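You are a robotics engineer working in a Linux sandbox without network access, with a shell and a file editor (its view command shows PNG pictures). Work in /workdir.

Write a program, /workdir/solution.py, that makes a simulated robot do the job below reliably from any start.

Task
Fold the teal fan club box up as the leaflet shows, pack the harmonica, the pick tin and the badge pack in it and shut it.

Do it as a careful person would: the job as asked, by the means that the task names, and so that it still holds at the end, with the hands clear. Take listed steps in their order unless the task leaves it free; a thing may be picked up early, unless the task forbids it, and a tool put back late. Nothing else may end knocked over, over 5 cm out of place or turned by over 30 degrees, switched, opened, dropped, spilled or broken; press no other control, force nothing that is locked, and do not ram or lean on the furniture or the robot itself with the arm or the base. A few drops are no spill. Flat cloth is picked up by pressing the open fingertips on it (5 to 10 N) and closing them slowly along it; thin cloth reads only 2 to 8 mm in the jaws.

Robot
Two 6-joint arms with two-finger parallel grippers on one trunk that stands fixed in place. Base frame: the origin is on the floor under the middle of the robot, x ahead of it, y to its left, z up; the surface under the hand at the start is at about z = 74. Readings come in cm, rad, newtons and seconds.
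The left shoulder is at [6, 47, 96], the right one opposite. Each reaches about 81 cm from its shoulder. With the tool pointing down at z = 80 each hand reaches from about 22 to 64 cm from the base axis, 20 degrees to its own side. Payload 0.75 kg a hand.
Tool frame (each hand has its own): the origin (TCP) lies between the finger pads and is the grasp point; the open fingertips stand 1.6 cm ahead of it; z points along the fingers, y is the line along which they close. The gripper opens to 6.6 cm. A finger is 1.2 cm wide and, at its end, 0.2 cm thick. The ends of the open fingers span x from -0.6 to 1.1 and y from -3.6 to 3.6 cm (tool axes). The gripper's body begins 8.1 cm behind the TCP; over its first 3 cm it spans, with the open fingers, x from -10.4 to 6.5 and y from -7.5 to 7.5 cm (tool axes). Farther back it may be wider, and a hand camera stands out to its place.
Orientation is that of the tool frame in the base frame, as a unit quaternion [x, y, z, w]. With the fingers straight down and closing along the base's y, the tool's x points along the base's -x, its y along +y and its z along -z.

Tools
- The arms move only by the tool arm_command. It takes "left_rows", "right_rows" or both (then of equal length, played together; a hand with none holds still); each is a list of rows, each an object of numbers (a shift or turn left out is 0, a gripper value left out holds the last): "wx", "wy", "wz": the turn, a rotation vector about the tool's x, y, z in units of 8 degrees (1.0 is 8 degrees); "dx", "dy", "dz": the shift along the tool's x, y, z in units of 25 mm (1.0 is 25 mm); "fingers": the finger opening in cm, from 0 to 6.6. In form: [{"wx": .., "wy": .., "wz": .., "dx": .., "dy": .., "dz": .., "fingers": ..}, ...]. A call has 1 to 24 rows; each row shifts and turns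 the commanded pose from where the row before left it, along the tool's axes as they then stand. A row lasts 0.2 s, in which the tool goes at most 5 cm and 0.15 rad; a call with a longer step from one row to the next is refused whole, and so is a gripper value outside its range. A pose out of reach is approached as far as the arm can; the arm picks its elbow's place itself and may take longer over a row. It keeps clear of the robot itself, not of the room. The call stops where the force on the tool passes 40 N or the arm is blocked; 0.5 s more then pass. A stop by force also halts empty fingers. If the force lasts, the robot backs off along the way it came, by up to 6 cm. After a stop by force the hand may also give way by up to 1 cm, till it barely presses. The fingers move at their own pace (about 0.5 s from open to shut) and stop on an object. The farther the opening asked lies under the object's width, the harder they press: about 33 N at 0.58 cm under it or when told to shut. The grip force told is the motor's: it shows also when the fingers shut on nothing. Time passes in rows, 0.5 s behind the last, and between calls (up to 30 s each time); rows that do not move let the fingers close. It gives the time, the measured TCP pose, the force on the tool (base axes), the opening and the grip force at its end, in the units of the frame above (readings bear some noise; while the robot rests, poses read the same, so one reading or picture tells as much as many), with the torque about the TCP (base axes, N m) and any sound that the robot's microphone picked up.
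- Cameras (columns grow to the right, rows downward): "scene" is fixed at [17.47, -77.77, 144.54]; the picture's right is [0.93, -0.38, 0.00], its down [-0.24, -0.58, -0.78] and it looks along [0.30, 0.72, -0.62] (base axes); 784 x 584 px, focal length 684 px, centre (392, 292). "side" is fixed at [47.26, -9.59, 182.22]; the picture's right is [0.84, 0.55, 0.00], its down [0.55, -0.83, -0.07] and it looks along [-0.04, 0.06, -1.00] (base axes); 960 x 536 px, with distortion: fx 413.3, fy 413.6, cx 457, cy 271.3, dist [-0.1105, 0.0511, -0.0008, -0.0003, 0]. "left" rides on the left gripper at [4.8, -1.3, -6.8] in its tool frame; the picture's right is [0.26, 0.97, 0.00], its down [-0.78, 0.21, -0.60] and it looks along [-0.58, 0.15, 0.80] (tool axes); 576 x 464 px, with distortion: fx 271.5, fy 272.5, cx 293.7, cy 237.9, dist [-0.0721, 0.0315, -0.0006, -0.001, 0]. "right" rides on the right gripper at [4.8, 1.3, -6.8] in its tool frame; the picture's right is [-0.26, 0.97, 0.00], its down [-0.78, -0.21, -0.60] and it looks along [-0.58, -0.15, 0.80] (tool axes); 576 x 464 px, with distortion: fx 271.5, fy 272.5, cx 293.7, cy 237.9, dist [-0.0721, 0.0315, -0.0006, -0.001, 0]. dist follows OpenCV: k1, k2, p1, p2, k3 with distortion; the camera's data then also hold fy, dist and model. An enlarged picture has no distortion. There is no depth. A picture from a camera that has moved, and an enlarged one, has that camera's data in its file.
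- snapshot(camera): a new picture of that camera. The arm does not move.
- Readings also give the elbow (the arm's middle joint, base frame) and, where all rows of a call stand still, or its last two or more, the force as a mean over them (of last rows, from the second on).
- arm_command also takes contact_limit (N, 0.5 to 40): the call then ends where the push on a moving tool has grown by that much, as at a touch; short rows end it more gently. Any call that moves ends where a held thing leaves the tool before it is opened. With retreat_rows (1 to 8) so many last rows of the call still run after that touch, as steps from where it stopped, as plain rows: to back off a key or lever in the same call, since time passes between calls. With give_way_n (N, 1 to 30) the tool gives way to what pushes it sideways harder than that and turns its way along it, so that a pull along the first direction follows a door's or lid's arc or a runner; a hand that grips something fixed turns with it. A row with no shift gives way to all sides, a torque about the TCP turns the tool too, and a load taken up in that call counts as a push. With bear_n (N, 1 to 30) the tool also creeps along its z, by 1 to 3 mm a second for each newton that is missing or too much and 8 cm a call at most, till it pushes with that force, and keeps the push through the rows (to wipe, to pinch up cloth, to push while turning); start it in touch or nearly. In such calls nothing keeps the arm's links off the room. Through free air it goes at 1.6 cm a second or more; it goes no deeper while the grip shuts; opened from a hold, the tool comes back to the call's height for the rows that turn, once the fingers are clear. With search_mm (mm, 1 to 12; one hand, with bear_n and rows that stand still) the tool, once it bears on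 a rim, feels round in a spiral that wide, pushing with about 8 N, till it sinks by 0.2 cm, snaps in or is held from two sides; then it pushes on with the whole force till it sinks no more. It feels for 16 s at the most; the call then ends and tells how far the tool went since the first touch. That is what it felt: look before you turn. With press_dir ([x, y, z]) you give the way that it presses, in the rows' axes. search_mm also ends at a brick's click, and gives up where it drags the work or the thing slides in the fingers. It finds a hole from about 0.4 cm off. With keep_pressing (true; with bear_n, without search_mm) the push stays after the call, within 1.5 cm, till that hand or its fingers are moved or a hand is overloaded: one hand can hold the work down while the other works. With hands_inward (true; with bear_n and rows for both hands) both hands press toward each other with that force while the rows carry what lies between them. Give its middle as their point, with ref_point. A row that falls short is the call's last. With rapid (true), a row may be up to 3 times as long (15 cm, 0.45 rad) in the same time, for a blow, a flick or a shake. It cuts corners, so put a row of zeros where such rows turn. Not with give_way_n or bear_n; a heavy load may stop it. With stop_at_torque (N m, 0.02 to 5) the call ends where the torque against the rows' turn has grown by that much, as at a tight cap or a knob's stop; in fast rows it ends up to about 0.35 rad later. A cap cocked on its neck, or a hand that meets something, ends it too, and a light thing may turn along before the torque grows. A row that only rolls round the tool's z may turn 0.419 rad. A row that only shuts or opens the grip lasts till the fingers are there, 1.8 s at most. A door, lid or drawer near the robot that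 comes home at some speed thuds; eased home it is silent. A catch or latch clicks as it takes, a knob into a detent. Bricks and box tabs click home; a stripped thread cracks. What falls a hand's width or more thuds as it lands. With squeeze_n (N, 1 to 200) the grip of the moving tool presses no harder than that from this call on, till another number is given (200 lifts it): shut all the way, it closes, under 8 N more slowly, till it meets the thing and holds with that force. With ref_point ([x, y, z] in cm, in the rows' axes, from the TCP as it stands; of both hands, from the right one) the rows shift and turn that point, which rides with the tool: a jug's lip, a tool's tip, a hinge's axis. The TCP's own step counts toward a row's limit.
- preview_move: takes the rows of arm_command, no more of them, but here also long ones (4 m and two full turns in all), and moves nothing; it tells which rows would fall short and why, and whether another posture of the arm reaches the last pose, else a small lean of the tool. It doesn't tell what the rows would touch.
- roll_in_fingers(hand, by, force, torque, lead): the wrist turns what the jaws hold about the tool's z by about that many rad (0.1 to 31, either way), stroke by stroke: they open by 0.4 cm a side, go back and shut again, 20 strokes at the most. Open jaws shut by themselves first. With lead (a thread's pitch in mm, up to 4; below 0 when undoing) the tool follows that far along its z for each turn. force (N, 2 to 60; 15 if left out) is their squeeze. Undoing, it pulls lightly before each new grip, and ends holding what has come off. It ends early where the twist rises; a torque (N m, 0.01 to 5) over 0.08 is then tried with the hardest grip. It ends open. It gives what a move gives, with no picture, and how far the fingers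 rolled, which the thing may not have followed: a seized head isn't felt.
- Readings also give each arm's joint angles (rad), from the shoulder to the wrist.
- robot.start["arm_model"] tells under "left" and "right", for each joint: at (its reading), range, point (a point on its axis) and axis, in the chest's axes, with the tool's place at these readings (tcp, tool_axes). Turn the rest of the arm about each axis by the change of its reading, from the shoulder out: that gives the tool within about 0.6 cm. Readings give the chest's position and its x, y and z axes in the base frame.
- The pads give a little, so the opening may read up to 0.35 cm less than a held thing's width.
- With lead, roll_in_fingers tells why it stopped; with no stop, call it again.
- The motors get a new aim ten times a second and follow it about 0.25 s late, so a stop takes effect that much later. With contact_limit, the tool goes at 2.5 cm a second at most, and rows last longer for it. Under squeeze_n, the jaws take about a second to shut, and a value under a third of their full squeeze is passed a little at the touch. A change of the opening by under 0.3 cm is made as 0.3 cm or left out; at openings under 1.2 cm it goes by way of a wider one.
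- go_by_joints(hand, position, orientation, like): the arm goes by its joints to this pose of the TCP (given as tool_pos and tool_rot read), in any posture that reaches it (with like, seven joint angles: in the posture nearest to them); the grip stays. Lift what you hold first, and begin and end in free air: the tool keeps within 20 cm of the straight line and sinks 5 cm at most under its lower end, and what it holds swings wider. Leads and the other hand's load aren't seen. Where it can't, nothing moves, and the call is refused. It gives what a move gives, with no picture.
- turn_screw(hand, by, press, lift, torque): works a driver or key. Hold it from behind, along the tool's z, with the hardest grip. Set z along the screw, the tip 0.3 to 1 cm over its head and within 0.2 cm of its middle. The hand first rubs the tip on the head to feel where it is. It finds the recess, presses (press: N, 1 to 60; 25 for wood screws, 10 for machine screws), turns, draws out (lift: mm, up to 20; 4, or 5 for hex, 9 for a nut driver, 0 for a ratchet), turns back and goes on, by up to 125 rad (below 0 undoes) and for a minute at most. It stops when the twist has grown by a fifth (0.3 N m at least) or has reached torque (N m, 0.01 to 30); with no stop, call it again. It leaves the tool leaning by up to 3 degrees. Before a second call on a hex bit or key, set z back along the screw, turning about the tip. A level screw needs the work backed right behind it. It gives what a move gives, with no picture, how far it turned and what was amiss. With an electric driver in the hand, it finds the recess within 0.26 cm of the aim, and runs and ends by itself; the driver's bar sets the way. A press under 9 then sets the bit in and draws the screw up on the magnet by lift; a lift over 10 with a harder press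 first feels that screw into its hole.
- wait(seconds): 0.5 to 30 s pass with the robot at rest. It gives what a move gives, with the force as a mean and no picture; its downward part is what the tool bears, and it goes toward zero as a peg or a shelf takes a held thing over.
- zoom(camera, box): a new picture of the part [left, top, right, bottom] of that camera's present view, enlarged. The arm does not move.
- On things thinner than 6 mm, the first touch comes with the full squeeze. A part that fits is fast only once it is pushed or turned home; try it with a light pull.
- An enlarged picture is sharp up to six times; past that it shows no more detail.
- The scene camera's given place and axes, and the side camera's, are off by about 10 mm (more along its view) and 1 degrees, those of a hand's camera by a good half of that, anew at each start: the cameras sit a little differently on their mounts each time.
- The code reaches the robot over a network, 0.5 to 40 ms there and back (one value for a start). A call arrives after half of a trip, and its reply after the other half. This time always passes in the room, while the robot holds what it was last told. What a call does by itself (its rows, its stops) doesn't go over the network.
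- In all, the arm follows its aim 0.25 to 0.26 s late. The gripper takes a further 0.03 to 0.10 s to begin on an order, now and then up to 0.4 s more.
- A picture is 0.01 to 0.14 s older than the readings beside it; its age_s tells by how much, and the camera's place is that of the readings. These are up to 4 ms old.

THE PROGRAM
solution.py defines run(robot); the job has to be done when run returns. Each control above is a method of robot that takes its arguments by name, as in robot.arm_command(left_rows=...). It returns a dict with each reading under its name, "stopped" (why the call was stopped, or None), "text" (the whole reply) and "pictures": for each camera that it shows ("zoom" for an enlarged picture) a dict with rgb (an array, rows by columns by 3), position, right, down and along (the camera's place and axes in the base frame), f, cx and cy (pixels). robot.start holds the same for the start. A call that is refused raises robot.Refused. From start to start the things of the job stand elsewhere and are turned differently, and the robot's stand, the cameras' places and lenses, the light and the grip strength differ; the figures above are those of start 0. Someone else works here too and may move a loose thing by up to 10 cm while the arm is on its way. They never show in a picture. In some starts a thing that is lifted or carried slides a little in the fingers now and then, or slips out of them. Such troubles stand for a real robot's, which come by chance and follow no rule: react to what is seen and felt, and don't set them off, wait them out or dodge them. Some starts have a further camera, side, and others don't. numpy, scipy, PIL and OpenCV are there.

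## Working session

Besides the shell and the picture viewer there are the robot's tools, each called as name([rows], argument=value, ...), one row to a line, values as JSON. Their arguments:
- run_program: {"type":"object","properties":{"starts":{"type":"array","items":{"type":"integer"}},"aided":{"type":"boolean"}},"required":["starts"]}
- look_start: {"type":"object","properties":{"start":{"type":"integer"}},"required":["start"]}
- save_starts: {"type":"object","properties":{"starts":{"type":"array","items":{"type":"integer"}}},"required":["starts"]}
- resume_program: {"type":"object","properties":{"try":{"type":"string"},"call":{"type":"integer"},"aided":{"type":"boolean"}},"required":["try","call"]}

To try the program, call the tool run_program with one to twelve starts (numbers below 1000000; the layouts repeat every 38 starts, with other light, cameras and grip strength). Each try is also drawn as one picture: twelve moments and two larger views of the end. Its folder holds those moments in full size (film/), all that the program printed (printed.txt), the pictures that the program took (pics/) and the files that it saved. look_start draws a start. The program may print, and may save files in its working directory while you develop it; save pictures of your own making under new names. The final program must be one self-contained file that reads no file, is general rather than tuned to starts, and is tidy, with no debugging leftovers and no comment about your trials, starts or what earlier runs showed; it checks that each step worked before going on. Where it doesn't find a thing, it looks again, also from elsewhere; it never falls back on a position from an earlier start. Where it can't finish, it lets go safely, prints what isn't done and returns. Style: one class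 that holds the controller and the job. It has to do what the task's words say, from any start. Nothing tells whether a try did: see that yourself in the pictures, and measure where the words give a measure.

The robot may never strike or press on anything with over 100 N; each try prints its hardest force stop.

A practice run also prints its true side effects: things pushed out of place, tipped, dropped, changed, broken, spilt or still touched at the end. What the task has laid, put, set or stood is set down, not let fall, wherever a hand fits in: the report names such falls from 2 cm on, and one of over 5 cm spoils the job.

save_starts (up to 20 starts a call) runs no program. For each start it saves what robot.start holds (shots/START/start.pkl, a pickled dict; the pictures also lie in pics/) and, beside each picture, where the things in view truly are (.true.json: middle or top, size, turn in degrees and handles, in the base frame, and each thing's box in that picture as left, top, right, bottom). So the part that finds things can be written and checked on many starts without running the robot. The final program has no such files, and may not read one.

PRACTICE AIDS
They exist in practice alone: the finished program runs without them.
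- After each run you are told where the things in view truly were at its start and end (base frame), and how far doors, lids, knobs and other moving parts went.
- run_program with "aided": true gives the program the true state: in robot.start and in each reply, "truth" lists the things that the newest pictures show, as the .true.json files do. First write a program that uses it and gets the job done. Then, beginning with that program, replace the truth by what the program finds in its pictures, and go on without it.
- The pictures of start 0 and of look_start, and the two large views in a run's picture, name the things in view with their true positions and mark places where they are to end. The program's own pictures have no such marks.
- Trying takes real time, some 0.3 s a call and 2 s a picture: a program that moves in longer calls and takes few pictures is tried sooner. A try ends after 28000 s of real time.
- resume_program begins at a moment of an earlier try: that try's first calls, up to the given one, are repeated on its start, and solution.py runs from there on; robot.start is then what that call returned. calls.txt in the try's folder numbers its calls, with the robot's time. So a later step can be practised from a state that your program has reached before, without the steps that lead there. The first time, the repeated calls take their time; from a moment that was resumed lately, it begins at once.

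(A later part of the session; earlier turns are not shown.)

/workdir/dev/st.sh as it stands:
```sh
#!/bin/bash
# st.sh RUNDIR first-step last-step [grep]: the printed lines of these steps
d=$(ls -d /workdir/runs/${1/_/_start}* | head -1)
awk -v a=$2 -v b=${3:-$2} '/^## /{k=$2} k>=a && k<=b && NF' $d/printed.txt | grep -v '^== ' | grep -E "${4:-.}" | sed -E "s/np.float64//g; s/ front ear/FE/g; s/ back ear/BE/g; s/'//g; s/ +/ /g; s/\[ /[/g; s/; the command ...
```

```bash
cd /workdir; ls; ls dev src; wc src/*; dev/st.sh 062_0 10 14 | cut -c1-220 | head -150
```

```text
dev
pics
runs
shots
solution.py
src
src_v1
src_v2
start0
dev:
base0.py
build.py
cal.py
cal1.py
cal2.py
cal3.py
clear.py
e1.py
e10.py
e11.py
e12.py
e13.py
e14.py
e15.py
e16.py
e17.py
e18.py
e19.py
e2.py
e20.py
e21.py
e22.py
e23.py
e3.py
e4.py
e5.py
e6.py
e7.py
e8.py
e9.py
ed.py
fing.py
full.py
harness.py
kp.py
layouts.py
leads.py
lib.py
mock.py
mont.py
mont_items.py
moves.py
pr.sh
qual.py
replay.py
retrack.py
show.py
st.sh
sum.sh
t_col.py
t_find.py
t_pack.py
vis.py

src:
a_geom.py
b_core.py
c_job.py
  381  2214 16585 src/a_geom.py
  468  2719 24789 src/b_core.py
  792  4491 39548 src/c_job.py
 1641  9424 80922 total
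## 10 fold the flap
 steered 694 (40.7,-11.3,74.4,0,2) aim [-3.57 -1.69 2.35] is [-3.49 -1.7 2.3 ] F [-5 -3 4.] w 0.17 32.6
 closed 706 (40.7,-11.3,0,0) aim [-0 -31.57 0.04] is [-0.1 -31.28 0.02] F [-3 0 23.] w 5.24 7.2
 rolled 710 (40.7,-11.2,0,0) {flap: 33.5} aim [-0.1 -31.03 1.2 ] is [-0.09 -31.03 1.25] F [-6 -7 15.] w 4.81 7.2
 closed 714 (40.8,-11.1,0,0) {flap: 12.4} aim [-0.09 -31.99 -0 ] is [0.1 -31.68 0.15] F [1 2 6.] w 3.91 5.4
 rolled 718 (40.8,-11.1,0,0) {flap: 61.3} aim [0.1 -30.96 1.4 ] is [0.13 -30.79 1.75] F [-5 -6 18.] w 3.84 7.2
 closed 722 (40.9,-11.4,0,0) {flap: 25.7} aim [0.14 -32.28 -0.11] is [0.34 -31.76 0.19] F [3 3 9.] w 3.51 9.8
 rolled 726 (40.9,-11.4,0,0) {flap: 79.1} aim [0.34 -31.09 1.25] is [0.38 -30.82 1.82] F [-7 -4 24.] w 2.98 13.5
 closed 730 (40.9,-13.4,0,0) {flap: 88.1} aim [0.39 -32.38 0.03] is [0.48 -31.92 0.18] F [2 1 3.] w 0.23 17.9
 rolled 734 (40.9,-13.4,0,0) {flap: 122.6} aim [0.48 -31.83 0.04] is [0.57 -31.79 0.31] F [-8 -6 17.] w 0.27 17.6
 seen flap 742 (41.2,-12.5,0,0) {flap: 65.0} aim [-0.5 -24.67 11 ] is [-0.33 -24.71 10.91] F [0 -0 -3.] w 6.59 0.1
 est [41.1 -12.2 0.9]
## 11 fold the far wing
 closed 752 (41.3,-12.5,0,0) aim [9.54 -21.5 0.04] is [9.31 -21.51 -0 ] F [-6 -1 24.] w 5.57 4.1
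 rolled 756 (41.5,-12.4,0,0) {far wing: 3.6} aim [9.05 -21.54 1.27] is [8.45 -21.46 0.92] F [-5 -2 24.] w 3.69 0.1
 seen far wing 764 (41.3,-12.4,-1,0) aim [3.92 -21.43 11 ] is [3.87 -21.58 11.12] F [7 2 -2.] w 6.59 0.0
 est [41.2 -12.2 0.3]
 closed 773 (41.5,-12.4,0,0) aim [9.54 -21.5 0.01] is [9.53 -21.67 0.01] F [-5 -0 18.] w 5.09 6.9
 rolled 777 (41.5,-12.4,0,0) {far wing: 36.8} aim [9.29 -21.68 1.18] is [9.23 -21.67 1.18] F [-2 -0 25.] w 4.85 8.2
 closed 781 (41.8,-12.3,-1,0) {far wing: 15.5} aim [10.19 -21.68 0.22] is [9.83 -21.7 0.13] F [-2 -0 17.] w 3.99 8.4
 rolled 785 (41.8,-12.3,-1,0) {far wing: 64.2} aim [9.09 -21.71 1.62] is [9.15 -21.55 1.76] F [1 -0 20.] w 3.8 6.1
 closed 789 (42,-12.4,0,0) {far wing: 28.1} aim [10.64 -21.53 0.11] is [10.23 -21.55 0.12] F [-8 -1 20.] w 3.48 9.8
 rolled 793 (42,-12.4,0,0) {far wing: 78.7} aim [9.57 -21.56 1.33] is [9.57 -21.43 1.57] F [-4 -1 23.] w 3.23 14.4
 closed 797 (43,-12.6,1,0) {far wing: 68.3} aim [11.01 -21.42 0.08] is [10.65 -21.32 0.12] F [-10 -1 20.] w 1.54 8.0
 rolled 801 (43,-12.6,1,0) {far wing: 127.4} aim [10.31 -21.33 0.73] is [10.08 -21.23 0.42] F [6 1 12.] w 0.4 16.7
 seen far wing 809 (42.3,-12.7,1,0) {far wing: 66.8} aim [2.37 -21.25 11 ] is [2.49 -21.26 11.08] F [8 2 -2.] w 6.59 0.1
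 est [42.2 -12.5 1.7]
 leant 817 (42.3,-12.7,1,0) aim [7.08 -21.5 1.94] is [6.87 -21.6 1.82] F [-4 -1 24.] w 6.48 0.1
 crimp 824 (42.3,-12.7,1,0) {far wing: 114.6} aim [5.69 -21.5 1 ] is [5.76 -21.54 1.09] F [-1 -1 19.] w 3.38 0.0
 crimp 826 (42.3,-12.7,1,0) {far wing: 121.1} aim [5.48 -21.5 0.84] is [5.63 -21.52 1.02] F [0 -0 20.] w 3.06 0.1
 crimp 828 (42.3,-12.7,1,0) {far wing: 137.0} aim [5.26 -21.5 0.68] is [5.42 -21.53 0.87] F [1 -2 17.] w 2.43 1.1
 crimp 830 (42.3,-12.7,1,0) {far wing: 148.7} aim [5.04 -21.5 0.46] is [5.27 -21.56 0.74] F [-2 -2 19.] w 1.96 1.6
 crimp 832 (42.3,-12.7,1,0) {far wing: 160.1} aim [4.83 -21.5 0.3 ] is [5.09 -21.55 0.61] F [-1 -2 19.] w 1.39 0.1
 STOPPED call 834 stopped in row 2 (right hand): the force on the tool passed its limit at 40 N 
 seen far wing 840 (41.9,-12.6,0,0) {far wing: 95.7} aim [4.47 -21.49 11 ] is [4.57 -21.33 10.9 ] F [7 1 -1.] w 6.55 0.0
 est [41.8 -12.5 0.9]
## 12 fold the near wing
 steered 850 (40.8,-11.2,74.4,-1,2) aim [-9.6 1.12 2.35] is [-9.5 1.26 2.36] F [-3 -5 1.] w 0.17 33.1
 closed 862 (40.8,-11.1,-1,0) aim [-9.54 -21.5 0.04] is [-9.44 -21.59 0.06] F [-2 -3 22.] w 4.92 6.8
 rolled 866 (41.1,-11.1,-1,0) {near wing: 31.8} aim [-9.21 -21.6 1.14] is [-8.95 -21.51 1.2 ] F [-8 -1 17.] w 4.73 7.5
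 closed 870 (41.3,-11.1,-2,0) {near wing: 12.4} aim [-9.89 -21.53 0.05] is [-9.65 -21.41 0.18] F [1 1 7.] w 3.97 7.8
 rolled 874 (41.4,-11.1,-2,0) {near wing: 61.6} aim [-8.91 -21.41 1.55] is [-8.77 -21.42 1.74] F [-9 -2 19.] w 3.84 6.9
 closed 878 (41.2,-11.1,-2,0) {near wing: 28.0} aim [-10.26 -21.41 0.03] is [-9.73 -21.41 0.21] F [3 0 5.] w 3.42 10.1
 rolled 882 (41.1,-11,-1,0) {near wing: 81.7} aim [-9.08 -21.42 1.27] is [-8.6 -21.43 1.64] F [-4 -1 20.] w 2.98 12.8
 closed 886 (38.8,-10.9,-1,0) {near wing: 86.4} aim [-10.13 -21.43 -0.01] is [-9.84 -21.46 0.21] F [3 1 6.] w 0.25 14.9
 rolled 890 (38.9,-10.9,-1,0) {near wing: 122.8} aim [-9.74 -21.46 0.13] is [-9.64 -21.43 0.32] F [-12 -3 20.] w 0.3 16.4
 seen near wing 898 (39.6,-10.5,1,0) {near wing: 64.0} aim [-3.08 -21.94 11 ] is [-2.96 -21.88 11.18] F [-5 -2 0.] w 6.57 0.1
 est [39.5 -10.4 1.4]
 leant 908 (39.6,-10.5,1,0) aim [-7.08 -21.5 1.66] is [-7.19 -21.62 1.84] F [-9 -3 23.] w 6.33 0.1
 crimp 915 (39.6,-10.5,1,0) {near wing: 110.1} aim [-5.7 -21.5 1.02] is [-6.02 -21.62 1.09] F [-8 -2 19.] w 3.31 0.1
 crimp 917 (39.6,-10.5,1,0) {near wing: 118.4} aim [-5.48 -21.5 0.85] is [-5.82 -21.61 0.97] F [-11 -2 20.] w 2.79 0.0
 crimp 919 (39.6,-10.5,1,0) {near wing: 129.5} aim [-5.26 -21.5 0.71] is [-5.71 -21.61 0.86] F [-12 -2 21.] w 2.36 0.0
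 crimp 921 (39.6,-10.5,1,0) {near wing: 143.6} aim [-5.05 -21.5 0.58] is [-5.53 -21.59 0.73] F [-11 -4 23.] w 1.88 0.1
 crimp 923 (39.6,-10.5,1,0) {near wing: 157.5} aim [-4.83 -21.5 0.5 ] is [-5.29 -21.6 0.62] F [-13 -3 20.] w 1.31 0.0
 STOPPED call 925 stopped in row 2 (right hand): the force on the tool passed its limit at 48 N 
 seen near wing 931 (40.7,-10.4,1,0) {near wing: 93.7} aim [-5 -21.6 11 ] is [-4.78 -21.63 10.97] F [-4 -2 -1.] w 6.59 0.1
 est [40.6 -10.3 1.5]
## 13 raise the back wall
 steered 938 (35.2,-9.9,74.4,-1,2) aim [-13.82 0.15 2.35] is [-13.79 0.14 2.25] F [-3 -5 1.] w 0.19 29.5
 lifted 963 (35.4,-10,0,0) {back: 76.3,flap: 28.9,nearBE: 88.6,farBE: 88.6} aim [-2 -5.97 22.67] is [-1.94 -6.11 22.71] F [-4 -5 1.] w 0.23 14.4
 back 973 (35.3,-10,0,0) {lid: 8.2,flap: 62,nearBE: 85.3} aim [-4.01 2.01 14 ] is [-4.13 1.45 14.13] F [4 -10 -2.] w 6.59 0.0
 est [35.1 -9.8 0.3] {lid: (14,2)}
## 14 pack the harmonica
 harmonica at [32.27 19.03 73.76 295.56] 977 (35.3,-10,0,0) aim [-2.71 28.83 8.1 ] is [-2.46 28.46 8.37] F [1 -1 3.] w 6.59 0.1
 harmonica at [35.27 20.29 73.82 297 ] 979 (35.3,-10,0,0) {harmonica: (35.4,20,75.8,-64,0)} aim [-2.65 28.9 5.16] is [-2.21 28.52 5.3 ] F [0 -1 3.] w 6.59 0.0
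pack the harmonica: the fingers did not get down beside the harmonica
 hitch 982 (35.3,-10,0,0) {pick tin: (40.5,21.7,75.8,-65,1)} aim [-5.45 -22.2 24.25] is [-5.69 -22.41 24.37] F [1 2 0.] w 5.02 0.1
 recovered 993 (35.3,-10,0,0) {back: 32.8,farBE: 84.1,pick tin: (40.9,21.9,75.8,-65,0)} aim [-2.97 -2.01 16 ] is [-2.88 -2.01 16.1 ] F [5 5 0.] w 6.59 0.0
 est [35.2 -9.9 0.6]
 harmonica at [35.06 20.2 73.82 297 ] 998 (35.3,-10,0,0) aim [0.42 30.23 8.1 ] is [0.46 30.31 7.94] F [-1 0 2.] w 6.59 0.0
 harmonica at [35.04 20.21 73.95 297 ] 1000 (35.3,-10,0,0) aim [0.16 30.12 5.22] is [0.34 30.15 5.23] F [1 -1 2.] w 6.59 0.1
 gripped 1009 (35.3,-10,0,0) aim [0.15 30.13 0.4 ] is [0.31 29.77 0.73] F [-5 1 34.] w 2.62 18.6
pack the harmonica: the box is not as expected
 hitch 1012 (34.9,-18.8,-8,0) {back: 31.2,harmonica: (34.7,-14.4,80.9,-179,31)} aim [-5.72 -22.1 24.25] is [-5.8 -22.19 24.24] F [2 1 -0.] w 6.59 0.1
 STOPPED call 1013 stopped in row 23 (left hand): the force on the tool passed its limit at 45 N 
pack the harmonica: the left hand was stopped
 hitch 1014 (34.9,-18.8,-8,0) {harmonica: (35.6,20.4,75.9,-63,0)} aim [-5.85 -22.24 24.27] is [-5.81 -22.21 24.25] F [2 0 2.] w 6.59 0.1
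 recovered 1025 (34.9,-18.8,-8,0) {pick tin: (41.2,21.8,75.8,-64,0)} aim [-3.11 -2.01 16 ] is [-3.04 -1.87 16.04] F [4 4 -1.] w 6.59 0.1
 est [34.6 -20.4 -7.9]
 steered 1036 (35.2,-8.2,74.4,-1,2) aim [-9.2 8.72 2.35] is [-9.21 8.65 2.21] F [-1 -6 1.] w 0.17 32.8
 steered 1050 (35.1,-10.1,74.4,-1,2) aim [-8.28 -2.41 2.35] is [-8.38 -2.35 2.42] F [-0 2 5.] w 0.17 33.3
 harmonica at [35.28 20.69 73.76 298.56] 1062 (35.1,-10.2,-1,0) aim [0.67 30.8 8.1 ] is [0.76 30.86 7.92] F [-2 2 1.] w 6.59 0.1
 harmonica at [35.2 20.7 73.88 297.84] 1064 (35.1,-10.2,-1,0) aim [0.42 30.8 5.16] is [0.63 30.99 5.1 ] F [1 0 2.] w 6.59 0.1
 STOPPED call 1071 stopped in row 1 (left hand): the force on the tool passed its limit at 41 N 
 gripped 1072 (35.1,-10.2,-1,0) aim [0.31 30.49 0.84] is [0.32 30.53 0.78] F [1 -2 4.] w 4.52 0.3
pack the harmonica: the harmonica was not gripped
 hitch 1072 (35.1,-10.2,-1,0) aim [-5.41 -22.14 24.16] is [-5.38 -22.16 24.13] F [2 2 1.] w 6.57 0.1
Traceback (most recent call last):
 File "solution.py",line 1707,in run
 try: experiment(j)
 ~~~~~~~~~~^^^
 File "solution.py",line 1741,in experiment
 def experiment(j): steps(j)
 ~~~~~^^^
 File "solution.py",line 1737,in steps
 print(##,k,P[k][0]); j.step = k; j.attempt(*P[k]); j.checkpoint(fs{k+1})
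 ~~~~~~~~~^^^^^^^
 File "solution.py",line 1627,in attempt
 raise Trouble
<run_path>.Trouble
```

```bash
cd /workdir; cat src/a_geom.py
```

```text
"""Fold the teal mailer box as its leaflet shows, pack the three gifts and shut the lid.

Lengths are in cm and fold angles in degrees.  The box frame has its origin in the middle
of the floor panel: u points to the far side, v to the front wall, w up.
"""
import itertools

import cv2
import numpy as np
from scipy.ndimage import gaussian_filter1d
from scipy.spatial.transform import Rotation

TABLE = 74.0
HALF = 0.15  # half the card's thickness
HANDS = ("left", "right")
OPEN = 6.6
TIP = 1.6  # the fingertips' lead over the TCP
DOWN = np.diag([-1.0, 1.0, -1.0])
X, Y, Z = np.eye(3)
SIGN = {"far": 1, "near": -1, "front": 1, "back": -1}
SIDES = ("near", "far")
STAND = 20.0, 84.0  # the robot's stand lies nearer than this x and lower than this z
BODY = np.array([(-10.4, 0, -8.1), (-10.4, 0, -13), (6.5, 0, -5.8), (0, -7.5, -8.1), (0, 7.5, -8.1)])
# Size of each gift; its place in the box (u, v, yaw); and its tilt as it is set down there, which
# keeps the fingers off the walls and the wrist within reach.
GIFTS = {"harmonica": ((10.2, 2.7, 1.9), (-0.5, -5.0, 180), 32),
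         "pick tin": ((6.2, 4.6, 1.9), (-2.9, 1.8, 90), 5),
         "badge pack": ((8.5, 5.0, 2.0), (3.3, 1.7, 90), -10)}
BOARD = 0.9  # thickness of the board that the gifts lie on


class Trouble(Exception):
    """A step could not be done."""


class Hitch(Trouble):
    """Something went otherwise than planned; the step may be tried again."""


# ---------------------------------------------------------------- geometry

def unit(v):
    v = np.asarray(v, float)
    return v / np.linalg.norm(v)


def turn(vector):
    """Rotation matrix of a rotation vector in radians."""
    return cv2.Rodrigues(np.asarray(vector, float))[0]


def rot(axis, degrees):
    return turn(unit(axis) * np.radians(degrees))


def rotvec(matrix):
    return Rotation.from_matrix(matrix).as_rotvec()


def frame(rotation=np.eye(3), origin=(0, 0, 0)):
    pose = np.eye(4)
    pose[:3, :3], pose[:3, 3] = rotation, origin
    return pose


def about(point, rotation):
    return frame(rotation, point - rotation @ point)


def inverse(pose):
    return frame(pose[:3, :3].T, -pose[:3, :3].T @ pose[:3, 3])


def carry(pose, points):
    return np.asarray(points, float) @ pose[:3, :3].T + pose[:3, 3]


def twist(six):
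    return frame(turn(six[3:]), six[:3])


def polar(degrees):
    return np.array([np.cos(np.radians(degrees)), np.sin(np.radians(degrees))])


def wrap(degrees):
    return (degrees + 180) % 360 - 180


def within(polygon, points):
    a, b = polygon, np.roll(polygon, -1, 0)
    x, y = points[:, :1], points[:, 1:2]
    cut = (b[:, 0] - a[:, 0]) * (y - a[:, 1]) / (b[:, 1] - a[:, 1] + 1e-12) + a[:, 0]
    return (((a[:, 1] > y) != (b[:, 1] > y)) & (x < cut)).sum(1) % 2 == 1


def attitude(lean, spin):
    """Tool axes: fingers down, spun about the vertical, then leant so that they point along lean."""
    return turn(np.radians([lean[1], -lean[0], 0])) @ rot(Z, spin) @ DOWN


def lean_and_spin(rotation):
    along = rotation[:, 2]
    size = np.hypot(*along[:2])
    lean = along[:2] / max(size, 1e-9) * np.degrees(np.arctan2(size, -along[2]))
    upright = turn(np.radians([-lean[1], lean[0], 0])) @ rotation
    return lean, np.degrees(np.arctan2(-upright[0, 1], upright[1, 1]))


# ---------------------------------------------------------------- the blank

def make_panels():
    """Name -> (parent, point on the crease, crease axis, anticlockwise outline when flat)."""
    def mirrored(half):
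        return half + [(-u, v) for u, v in half[::-1]]

    panels = {
        "floor": (None, (0, 0), (1, 0), mirrored([(8.15, -8.66), (8.15, 8.66)])),
        "front": ("floor", (0, 8.66), (1, 0), mirrored([(8.15, 8.66), (8.15, 13.66)])),
        "top": ("front", (0, 13.66), (1, 0), mirrored([(7.82, 13.66), (7.82, 14.32)])),
        "inner": ("top", (0, 14.32), (1, 0), mirrored(
            [(7.82, 14.32), (7.57, 19.1), (6.15, 19.1), (5.95, 19.4), (2.95, 19.4), (2.75, 19.1)])),
        "back": ("floor", (0, -8.66), (-1, 0), mirrored([(8.15, -13.66), (8.15, -8.66)])),
        "lid": ("back", (0, -13.66), (-1, 0), mirrored([(7.82, -29.8), (7.82, -13.66)])),
        "flap": ("lid", (0, -29.8), (-1, 0), mirrored([(6.05, -33.95), (7.2, -29.8)])),
    }
    for name, sign in (("near", -1), ("far", 1)):
        parts = {
            "": ("floor", (8.15, 0), (0, -sign), [(8.15, -8.33), (13.15, -8.33), (13.15, 8.33), (8.15, 8.33)]),
            " front ear": (name, (0, 8.33), (1, 0),
                           [(8.45, 8.33), (12.98, 8.33), (12.98, 12.15), (12.0, 14.26), (8.45, 14.26)]),
            " back ear": (name, (0, -8.33), (-1, 0),
                          [(8.45, -14.14), (11.98, -14.14), (12.98, -12.1), (12.98, -8.33), (8.45, -8.33)]),
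            " wing": ("lid", (7.82, 0), (0, -sign), [(7.82, -29.1), (11.87, -27.6), (11.87, -18.8), (10.92, -16.95),
                                                     (9.83, -15.47), (8.85, -14.68), (7.82, -14.27)]),
        }
        for part, (parent, (u, v), axis, outline) in parts.items():
            panels[name + part] = (parent, (sign * u, v), axis, [(sign * a, b) for a, b in outline][::sign])
    return {name: (parent, np.array([*point, 0.0]), np.array([*axis, 0.0]), np.array(outline, float))
            for name, (parent, point, axis, outline) in panels.items()}


PANELS = make_panels()
NAMES = list(PANELS)
CREASES = NAMES[1:]
SEARCHED_WITH = {"front": "inner", "back": "lid"}
SLOTS = [np.array([(u + a * 1.8, 8.0 + b * 0.21) for a, b in ((-1, -1), (-1, 1), (1, 1), (1, -1))])
         for u in (-4.45, 4.45)]


def carried_by(crease, panel):
    return panel is not None and (panel == crease or carried_by(crease, PANELS[panel][0]))


CARRIES = np.array([[carried_by(crease, panel) for panel in NAMES] for crease in CREASES])


def springback(angle):
    """The angle at which a crease comes to rest after being bent that far."""
    return max(0, 0.6 * (angle - 15))


def panel_frames(box, angles):
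    frames = {"floor": box}
    for name, angle in zip(CREASES, angles):
        parent, point, axis, _ = PANELS[name]
        frames[name] = frames[parent] @ about(point, rot(axis, angle))
    return np.array([frames[name] for name in NAMES])


def make_edges(step=0.5):
    """Points along all cut edges: panel number, place on the flat blank, direction."""
    outlines = [(k, PANELS[name][3]) for k, name in enumerate(NAMES)] + [(0, slot) for slot in SLOTS]
    panel, place, way = [], [], []
    for k, outline in outlines:
        for a, b in zip(outline, np.roll(outline, -1, 0)):
            count = int(np.linalg.norm(b - a) / step)
            for share in (np.arange(count) + 0.5) / max(count, 1):
                point, along = a + share * (b - a), unit(b - a)
                beyond = (point + 0.05 * np.array([along[1], -along[0]]))[None]
                crease = any(within(other, beyond)[0] for _, other in outlines[:len(NAMES)])
                in_slot = any(within(slot, beyond)[0] for slot in SLOTS)
                panel.append((k, crease and not in_slot))
                place.append([*point, 0])
                way.append([*along, 0])
    return np.array(panel)[:, 0], np.array(panel)[:, 1] == 1, np.array(place), np.array(way)


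EDGE_PANEL, EDGE_IS_CREASE, EDGE_PLACE, EDGE_WAY = make_edges()


def first_hit(frames, eye, rays):
    """How far along each ray the first panel lies, and its number (-1 for none)."""
    depth, which = np.full(len(rays), np.inf), np.full(len(rays), -1)
    for k, pose in enumerate(frames):
        start, way = carry(inverse(pose), eye), rays @ pose[:3, :3]
        for face in (-HALF, HALF):
            reach = (face - start[2]) / np.where(abs(way[:, 2]) < 1e-9, 1e-9, way[:, 2])
            spot = (start + reach[:, None] * way)[:, :2]
            hit = (reach > 0) & (reach < depth) & within(PANELS[NAMES[k]][3], spot)
            if k == 0:
                hit &= ~within(SLOTS[0], spot) & ~within(SLOTS[1], spot)
            depth[hit], which[hit] = reach[hit], k
    return depth, which


# ---------------------------------------------------------------- pictures

def read_picture(data):
    axes = np.column_stack([data["right"], data["down"], data["along"]])
    return {"rgb": data["rgb"],
            "smooth": cv2.GaussianBlur(data["rgb"].astype("f4"), (0, 0), 0.8),
            "pose": frame(Rotation.from_matrix(axes).as_matrix(), data["position"]),
            "lens": np.array([[data["f"], 0, data["cx"] - 0.5], [0, data.get("fy", data["f"]), data["cy"] - 0.5],
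                              [0, 0, 1.0]]),
            "dist": np.array(data.get("dist", np.zeros(5)), float)}


def project(picture, pose, points):
    """Pixels of base-frame points for a camera at pose; far outside the picture for points behind it."""
    local = carry(inverse(pose), points)
    depth = np.maximum(local[..., 2], 1e-3)
    x, y = np.clip(local[..., 0] / depth, -3, 3), np.clip(local[..., 1] / depth, -3, 3)
    k1, k2, p1, p2, k3 = picture["dist"]
    r = x * x + y * y
    gain = 1 + r * (k1 + r * (k2 + r * k3))
    bent = np.stack([x * gain + 2 * p1 * x * y + p2 * (r + 2 * x * x),
                     y * gain + p1 * (r + 2 * y * y) + 2 * p2 * x * y], -1)
    return np.where(local[..., 2:] > 1, bent * np.diag(picture["lens"])[:2] + picture["lens"][:2, 2], -1e4)


def rays_of(picture, pose, pixels):
    flat = cv2.undistortPoints(np.asarray(pixels, float).reshape(-1, 1, 2), picture["lens"], picture["dist"])
    return np.column_stack([flat.reshape(-1, 2), np.ones(len(flat))]) @ pose[:3, :3].T


def in_view(picture, pixels, margin=3):
    height, width = picture["rgb"].shape[:2]
    return ((pixels > margin) & (pixels < (width - 1 - margin, height - 1 - margin))).all(-1)


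def colours_at(picture, pixels):
    return cv2.remap(picture["smooth"], pixels[..., 0].astype("f4"), pixels[..., 1].astype("f4"), cv2.INTER_LINEAR)


def tealness(colours):
    return (colours[..., 1] - colours[..., 0]) / (colours[..., 1] + colours[..., 0] + 12)


def visible_edges(picture, pose, frames, wanted=True):
    """Where the camera sees a teal face end: edge number, point in its panel, pixel, outward normal."""
    own = frames[EDGE_PANEL]

    def placed(local):
        return np.einsum("nij,nj->ni", own[:, :3, :3], local) + own[:, :3, 3]

    def pixels_of(local):
        return project(picture, pose, placed(local))

    middle = pixels_of(EDGE_PLACE)
    normal = (pixels_of(EDGE_PLACE + 0.05 * EDGE_WAY) - middle)[:, ::-1] * (1, -1)
    normal /= np.linalg.norm(normal, axis=1)[:, None] + 1e-9
    normal *= np.sign(((pixels_of(EDGE_PLACE + 0.05 * np.cross(EDGE_WAY, Z)) - middle) * normal).sum(1))[:, None]
    face = np.sign(((pose[:3, 3] - own[:, :3, 3]) * own[:, :3, 2]).sum(1))
    cut_width = 2 * ((pixels_of(EDGE_PLACE - HALF * face[:, None] * Z) - middle) * normal).sum(1)
    face = np.where(EDGE_IS_CREASE & (cut_width > 0), -face, face)
    cut_width = np.where(EDGE_IS_CREASE, 0, np.maximum(cut_width, 0))
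    local = EDGE_PLACE + HALF * face[:, None] * Z
    pixels = pixels_of(local)
    index = np.flatnonzero(in_view(picture, pixels) & normal.any(1) & wanted)
    if len(index):
        beyond = pixels[index] + (cut_width[index, None] + 1) * normal[index]
        depth, behind = first_hit(frames, pose[:3, 3], rays_of(picture, pose, beyond))
        free = depth > carry(inverse(pose), placed(local)[index])[:, 2] + 0.8
        index = index[free & ((behind < 0) | (cut_width[index] > 1.5))]
    return index, local[index], pixels[index], normal[index]


def best_peak(strength, allowed, steps, reach):
    """For each row, the offset of the strongest allowed peak (nearer ones are favoured) and its height."""
    peak = (strength >= np.roll(strength, 1, 1)) & (strength > np.roll(strength, -1, 1))
    score = np.where(peak & allowed & (abs(steps) <= reach), strength * np.exp(-0.5 * (steps / reach) ** 2), 0)
    rows, k = np.arange(len(score)), np.clip(score.argmax(1), 1, len(steps) - 2)
    a, b, c = strength[rows, k - 1], strength[rows, k], strength[rows, k + 1]
    return steps[k] + 0.25 * (a - c) / np.minimum(a - 2 * b + c, -1e-6), score.max(1)


def match_outline(picture, pixels, normals, reach):
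    """Search along each normal for the end of the teal: found, offset."""
    steps = np.arange(-np.max(reach) - 6, np.max(reach) + 6.01, 0.5)
    colours = colours_at(picture, pixels[:, None] + steps[None, :, None] * normals[:, None])
    red, teal = colours[..., 0], tealness(colours)
    inside, red_inside = np.roll(teal, 4, 1), np.roll(red, 4, 1)
    tan_outside = np.max([(np.roll(teal, -k, 1) < 0.5 * inside) & (np.roll(red, -k, 1) > 1.05 * red_inside)
                          for k in (2, 4, 7)], 0)
    fall = np.gradient(gaussian_filter1d(red - colours[..., 1], 1.0, axis=1), axis=1)
    offset, score = best_peak(fall, (inside > 0.1) & tan_outside, steps, np.reshape(reach, (-1, 1)))
    return score > 1, offset


def edge_votes(picture, pixels, normals):
    """How well the picture bears out these edges."""
    if len(pixels) == 0:
        return 0
    found = match_outline(picture, pixels, normals, 4.0)[0]
    inside = colours_at(picture, (pixels - 5 * normals)[None])[0]
    return np.where(found, 1, -0.3 * (tealness(inside) > 0.1) - (tealness(inside) < -0.06) * (inside[:, 0] > 70)).sum()


def agreement(picture, pixels, normals):
    """How many of these edge points the picture shows, and how many it belies."""
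    if len(pixels) == 0:
        return 0, 0
    found = match_outline(picture, pixels, normals, 3.0)[0]
    inside, outside = (teal_evidence(colours_at(picture, (pixels + k * normals)[None])[0]) for k in (-4, 8))
    return found.sum(), (~found & ((inside < 0) | (inside + outside == 2))).sum()


MAP_ORIGIN, MAP_CELL, MAP_SHAPE = np.array([0.0, -80.0]), 0.5, (200, 280)
MAP_XY = MAP_ORIGIN + MAP_CELL * np.dstack(np.meshgrid(*map(np.arange, MAP_SHAPE), indexing="ij"))


def from_above(picture, pose, height, places=MAP_XY):
    """The picture's colours on a level grid; black where it shows nothing."""
    points = np.dstack([places, np.full(places.shape[:2], height)])
    return colours_at(picture, project(picture, pose, points))


def teal_evidence(colours):
    """1 for the card's teal, -1 for anything else that is bright, 0 for the robot and for shade."""
    teal = tealness(colours)
    return (teal > 0.12) * 1.0 - ((teal < -0.04) & (colours[..., 0] > 60))


def silhouette_score(evidence, corners, view, yaw):
    """For each cell of a map, how well the box fits there; corners are its panels', view is the line of sight."""
    half = 90
    mask = np.zeros((2 * half + 1,) * 2, "u1")
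    for panel in corners:
        turned = panel @ rot(Z, yaw).T
        cells = (turned - turned[:, 2:] * view / view[2])[:, :2] / MAP_CELL + half
        cv2.fillPoly(mask, [np.round(cells[:, ::-1]).astype("i4")], 1)
    template = 2.0 * mask - cv2.dilate(mask, np.ones((13, 13), "u1"))
    return cv2.filter2D(evidence, -1, template / mask.sum(), borderType=cv2.BORDER_CONSTANT)


def chroma(colours):
    """Log ratios of red to green and of green to blue."""
    return -np.diff(np.log(colours + 4), axis=-1)


def wood_colour(picture):
    colours = picture["smooth"]
    return np.median(colours[(tealness(colours) < -0.04) & (colours[..., 0] > 70)], 0)


def gift_evidence(name, colours, wood):
    """1 for a gift's colours, -1 for others, 0 for what may hide them: the fingers, deep shade and glare."""
    red, yellow = np.moveaxis(chroma(colours) - chroma(wood), -1, 0)
    light = colours.max(-1) / wood.max()
    if name == "pick tin":
        own = (red > 0.32) & (yellow < -0.1)
    elif name == "badge pack":
        own = (yellow > 0.2) & (abs(red) < 0.3)
    else:
        own = (yellow < -0.2) & (abs(red + 0.22) < 0.13) & (light > 0.5) | (abs(red - 0.35) < 0.17) & (abs(yellow + 0.1) < 0.15)
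    unsure = (light < 0.3) | (colours[..., 1] > 1.35 * wood[1]) & (name == "badge pack")
    return np.where(own & (light > 0.2), 1.0, unsure - 1.0)


def gift_corners(name, place):
    """The corners, lower four first, of a gift that lies at place (x, y, z of its underside, yaw)."""
    corners = [(a / 2, b / 2, c) for c in (0, 1) for a, b in ((-1, -1), (1, -1), (1, 1), (-1, 1))]
    return carry(frame(rot(Z, place[3]), place[:3]), np.multiply(corners, GIFTS[name][0]))


def covered(evidence, pixels):
    """The evidence within the convex hull of these pixels."""
    mask = np.zeros(evidence.shape, "u1")
    cv2.fillConvexPoly(mask, cv2.convexHull(np.round(16 * np.clip(pixels, -2000, 2000)).astype("i4")), 1, shift=4)
    return evidence[mask > 0]
```

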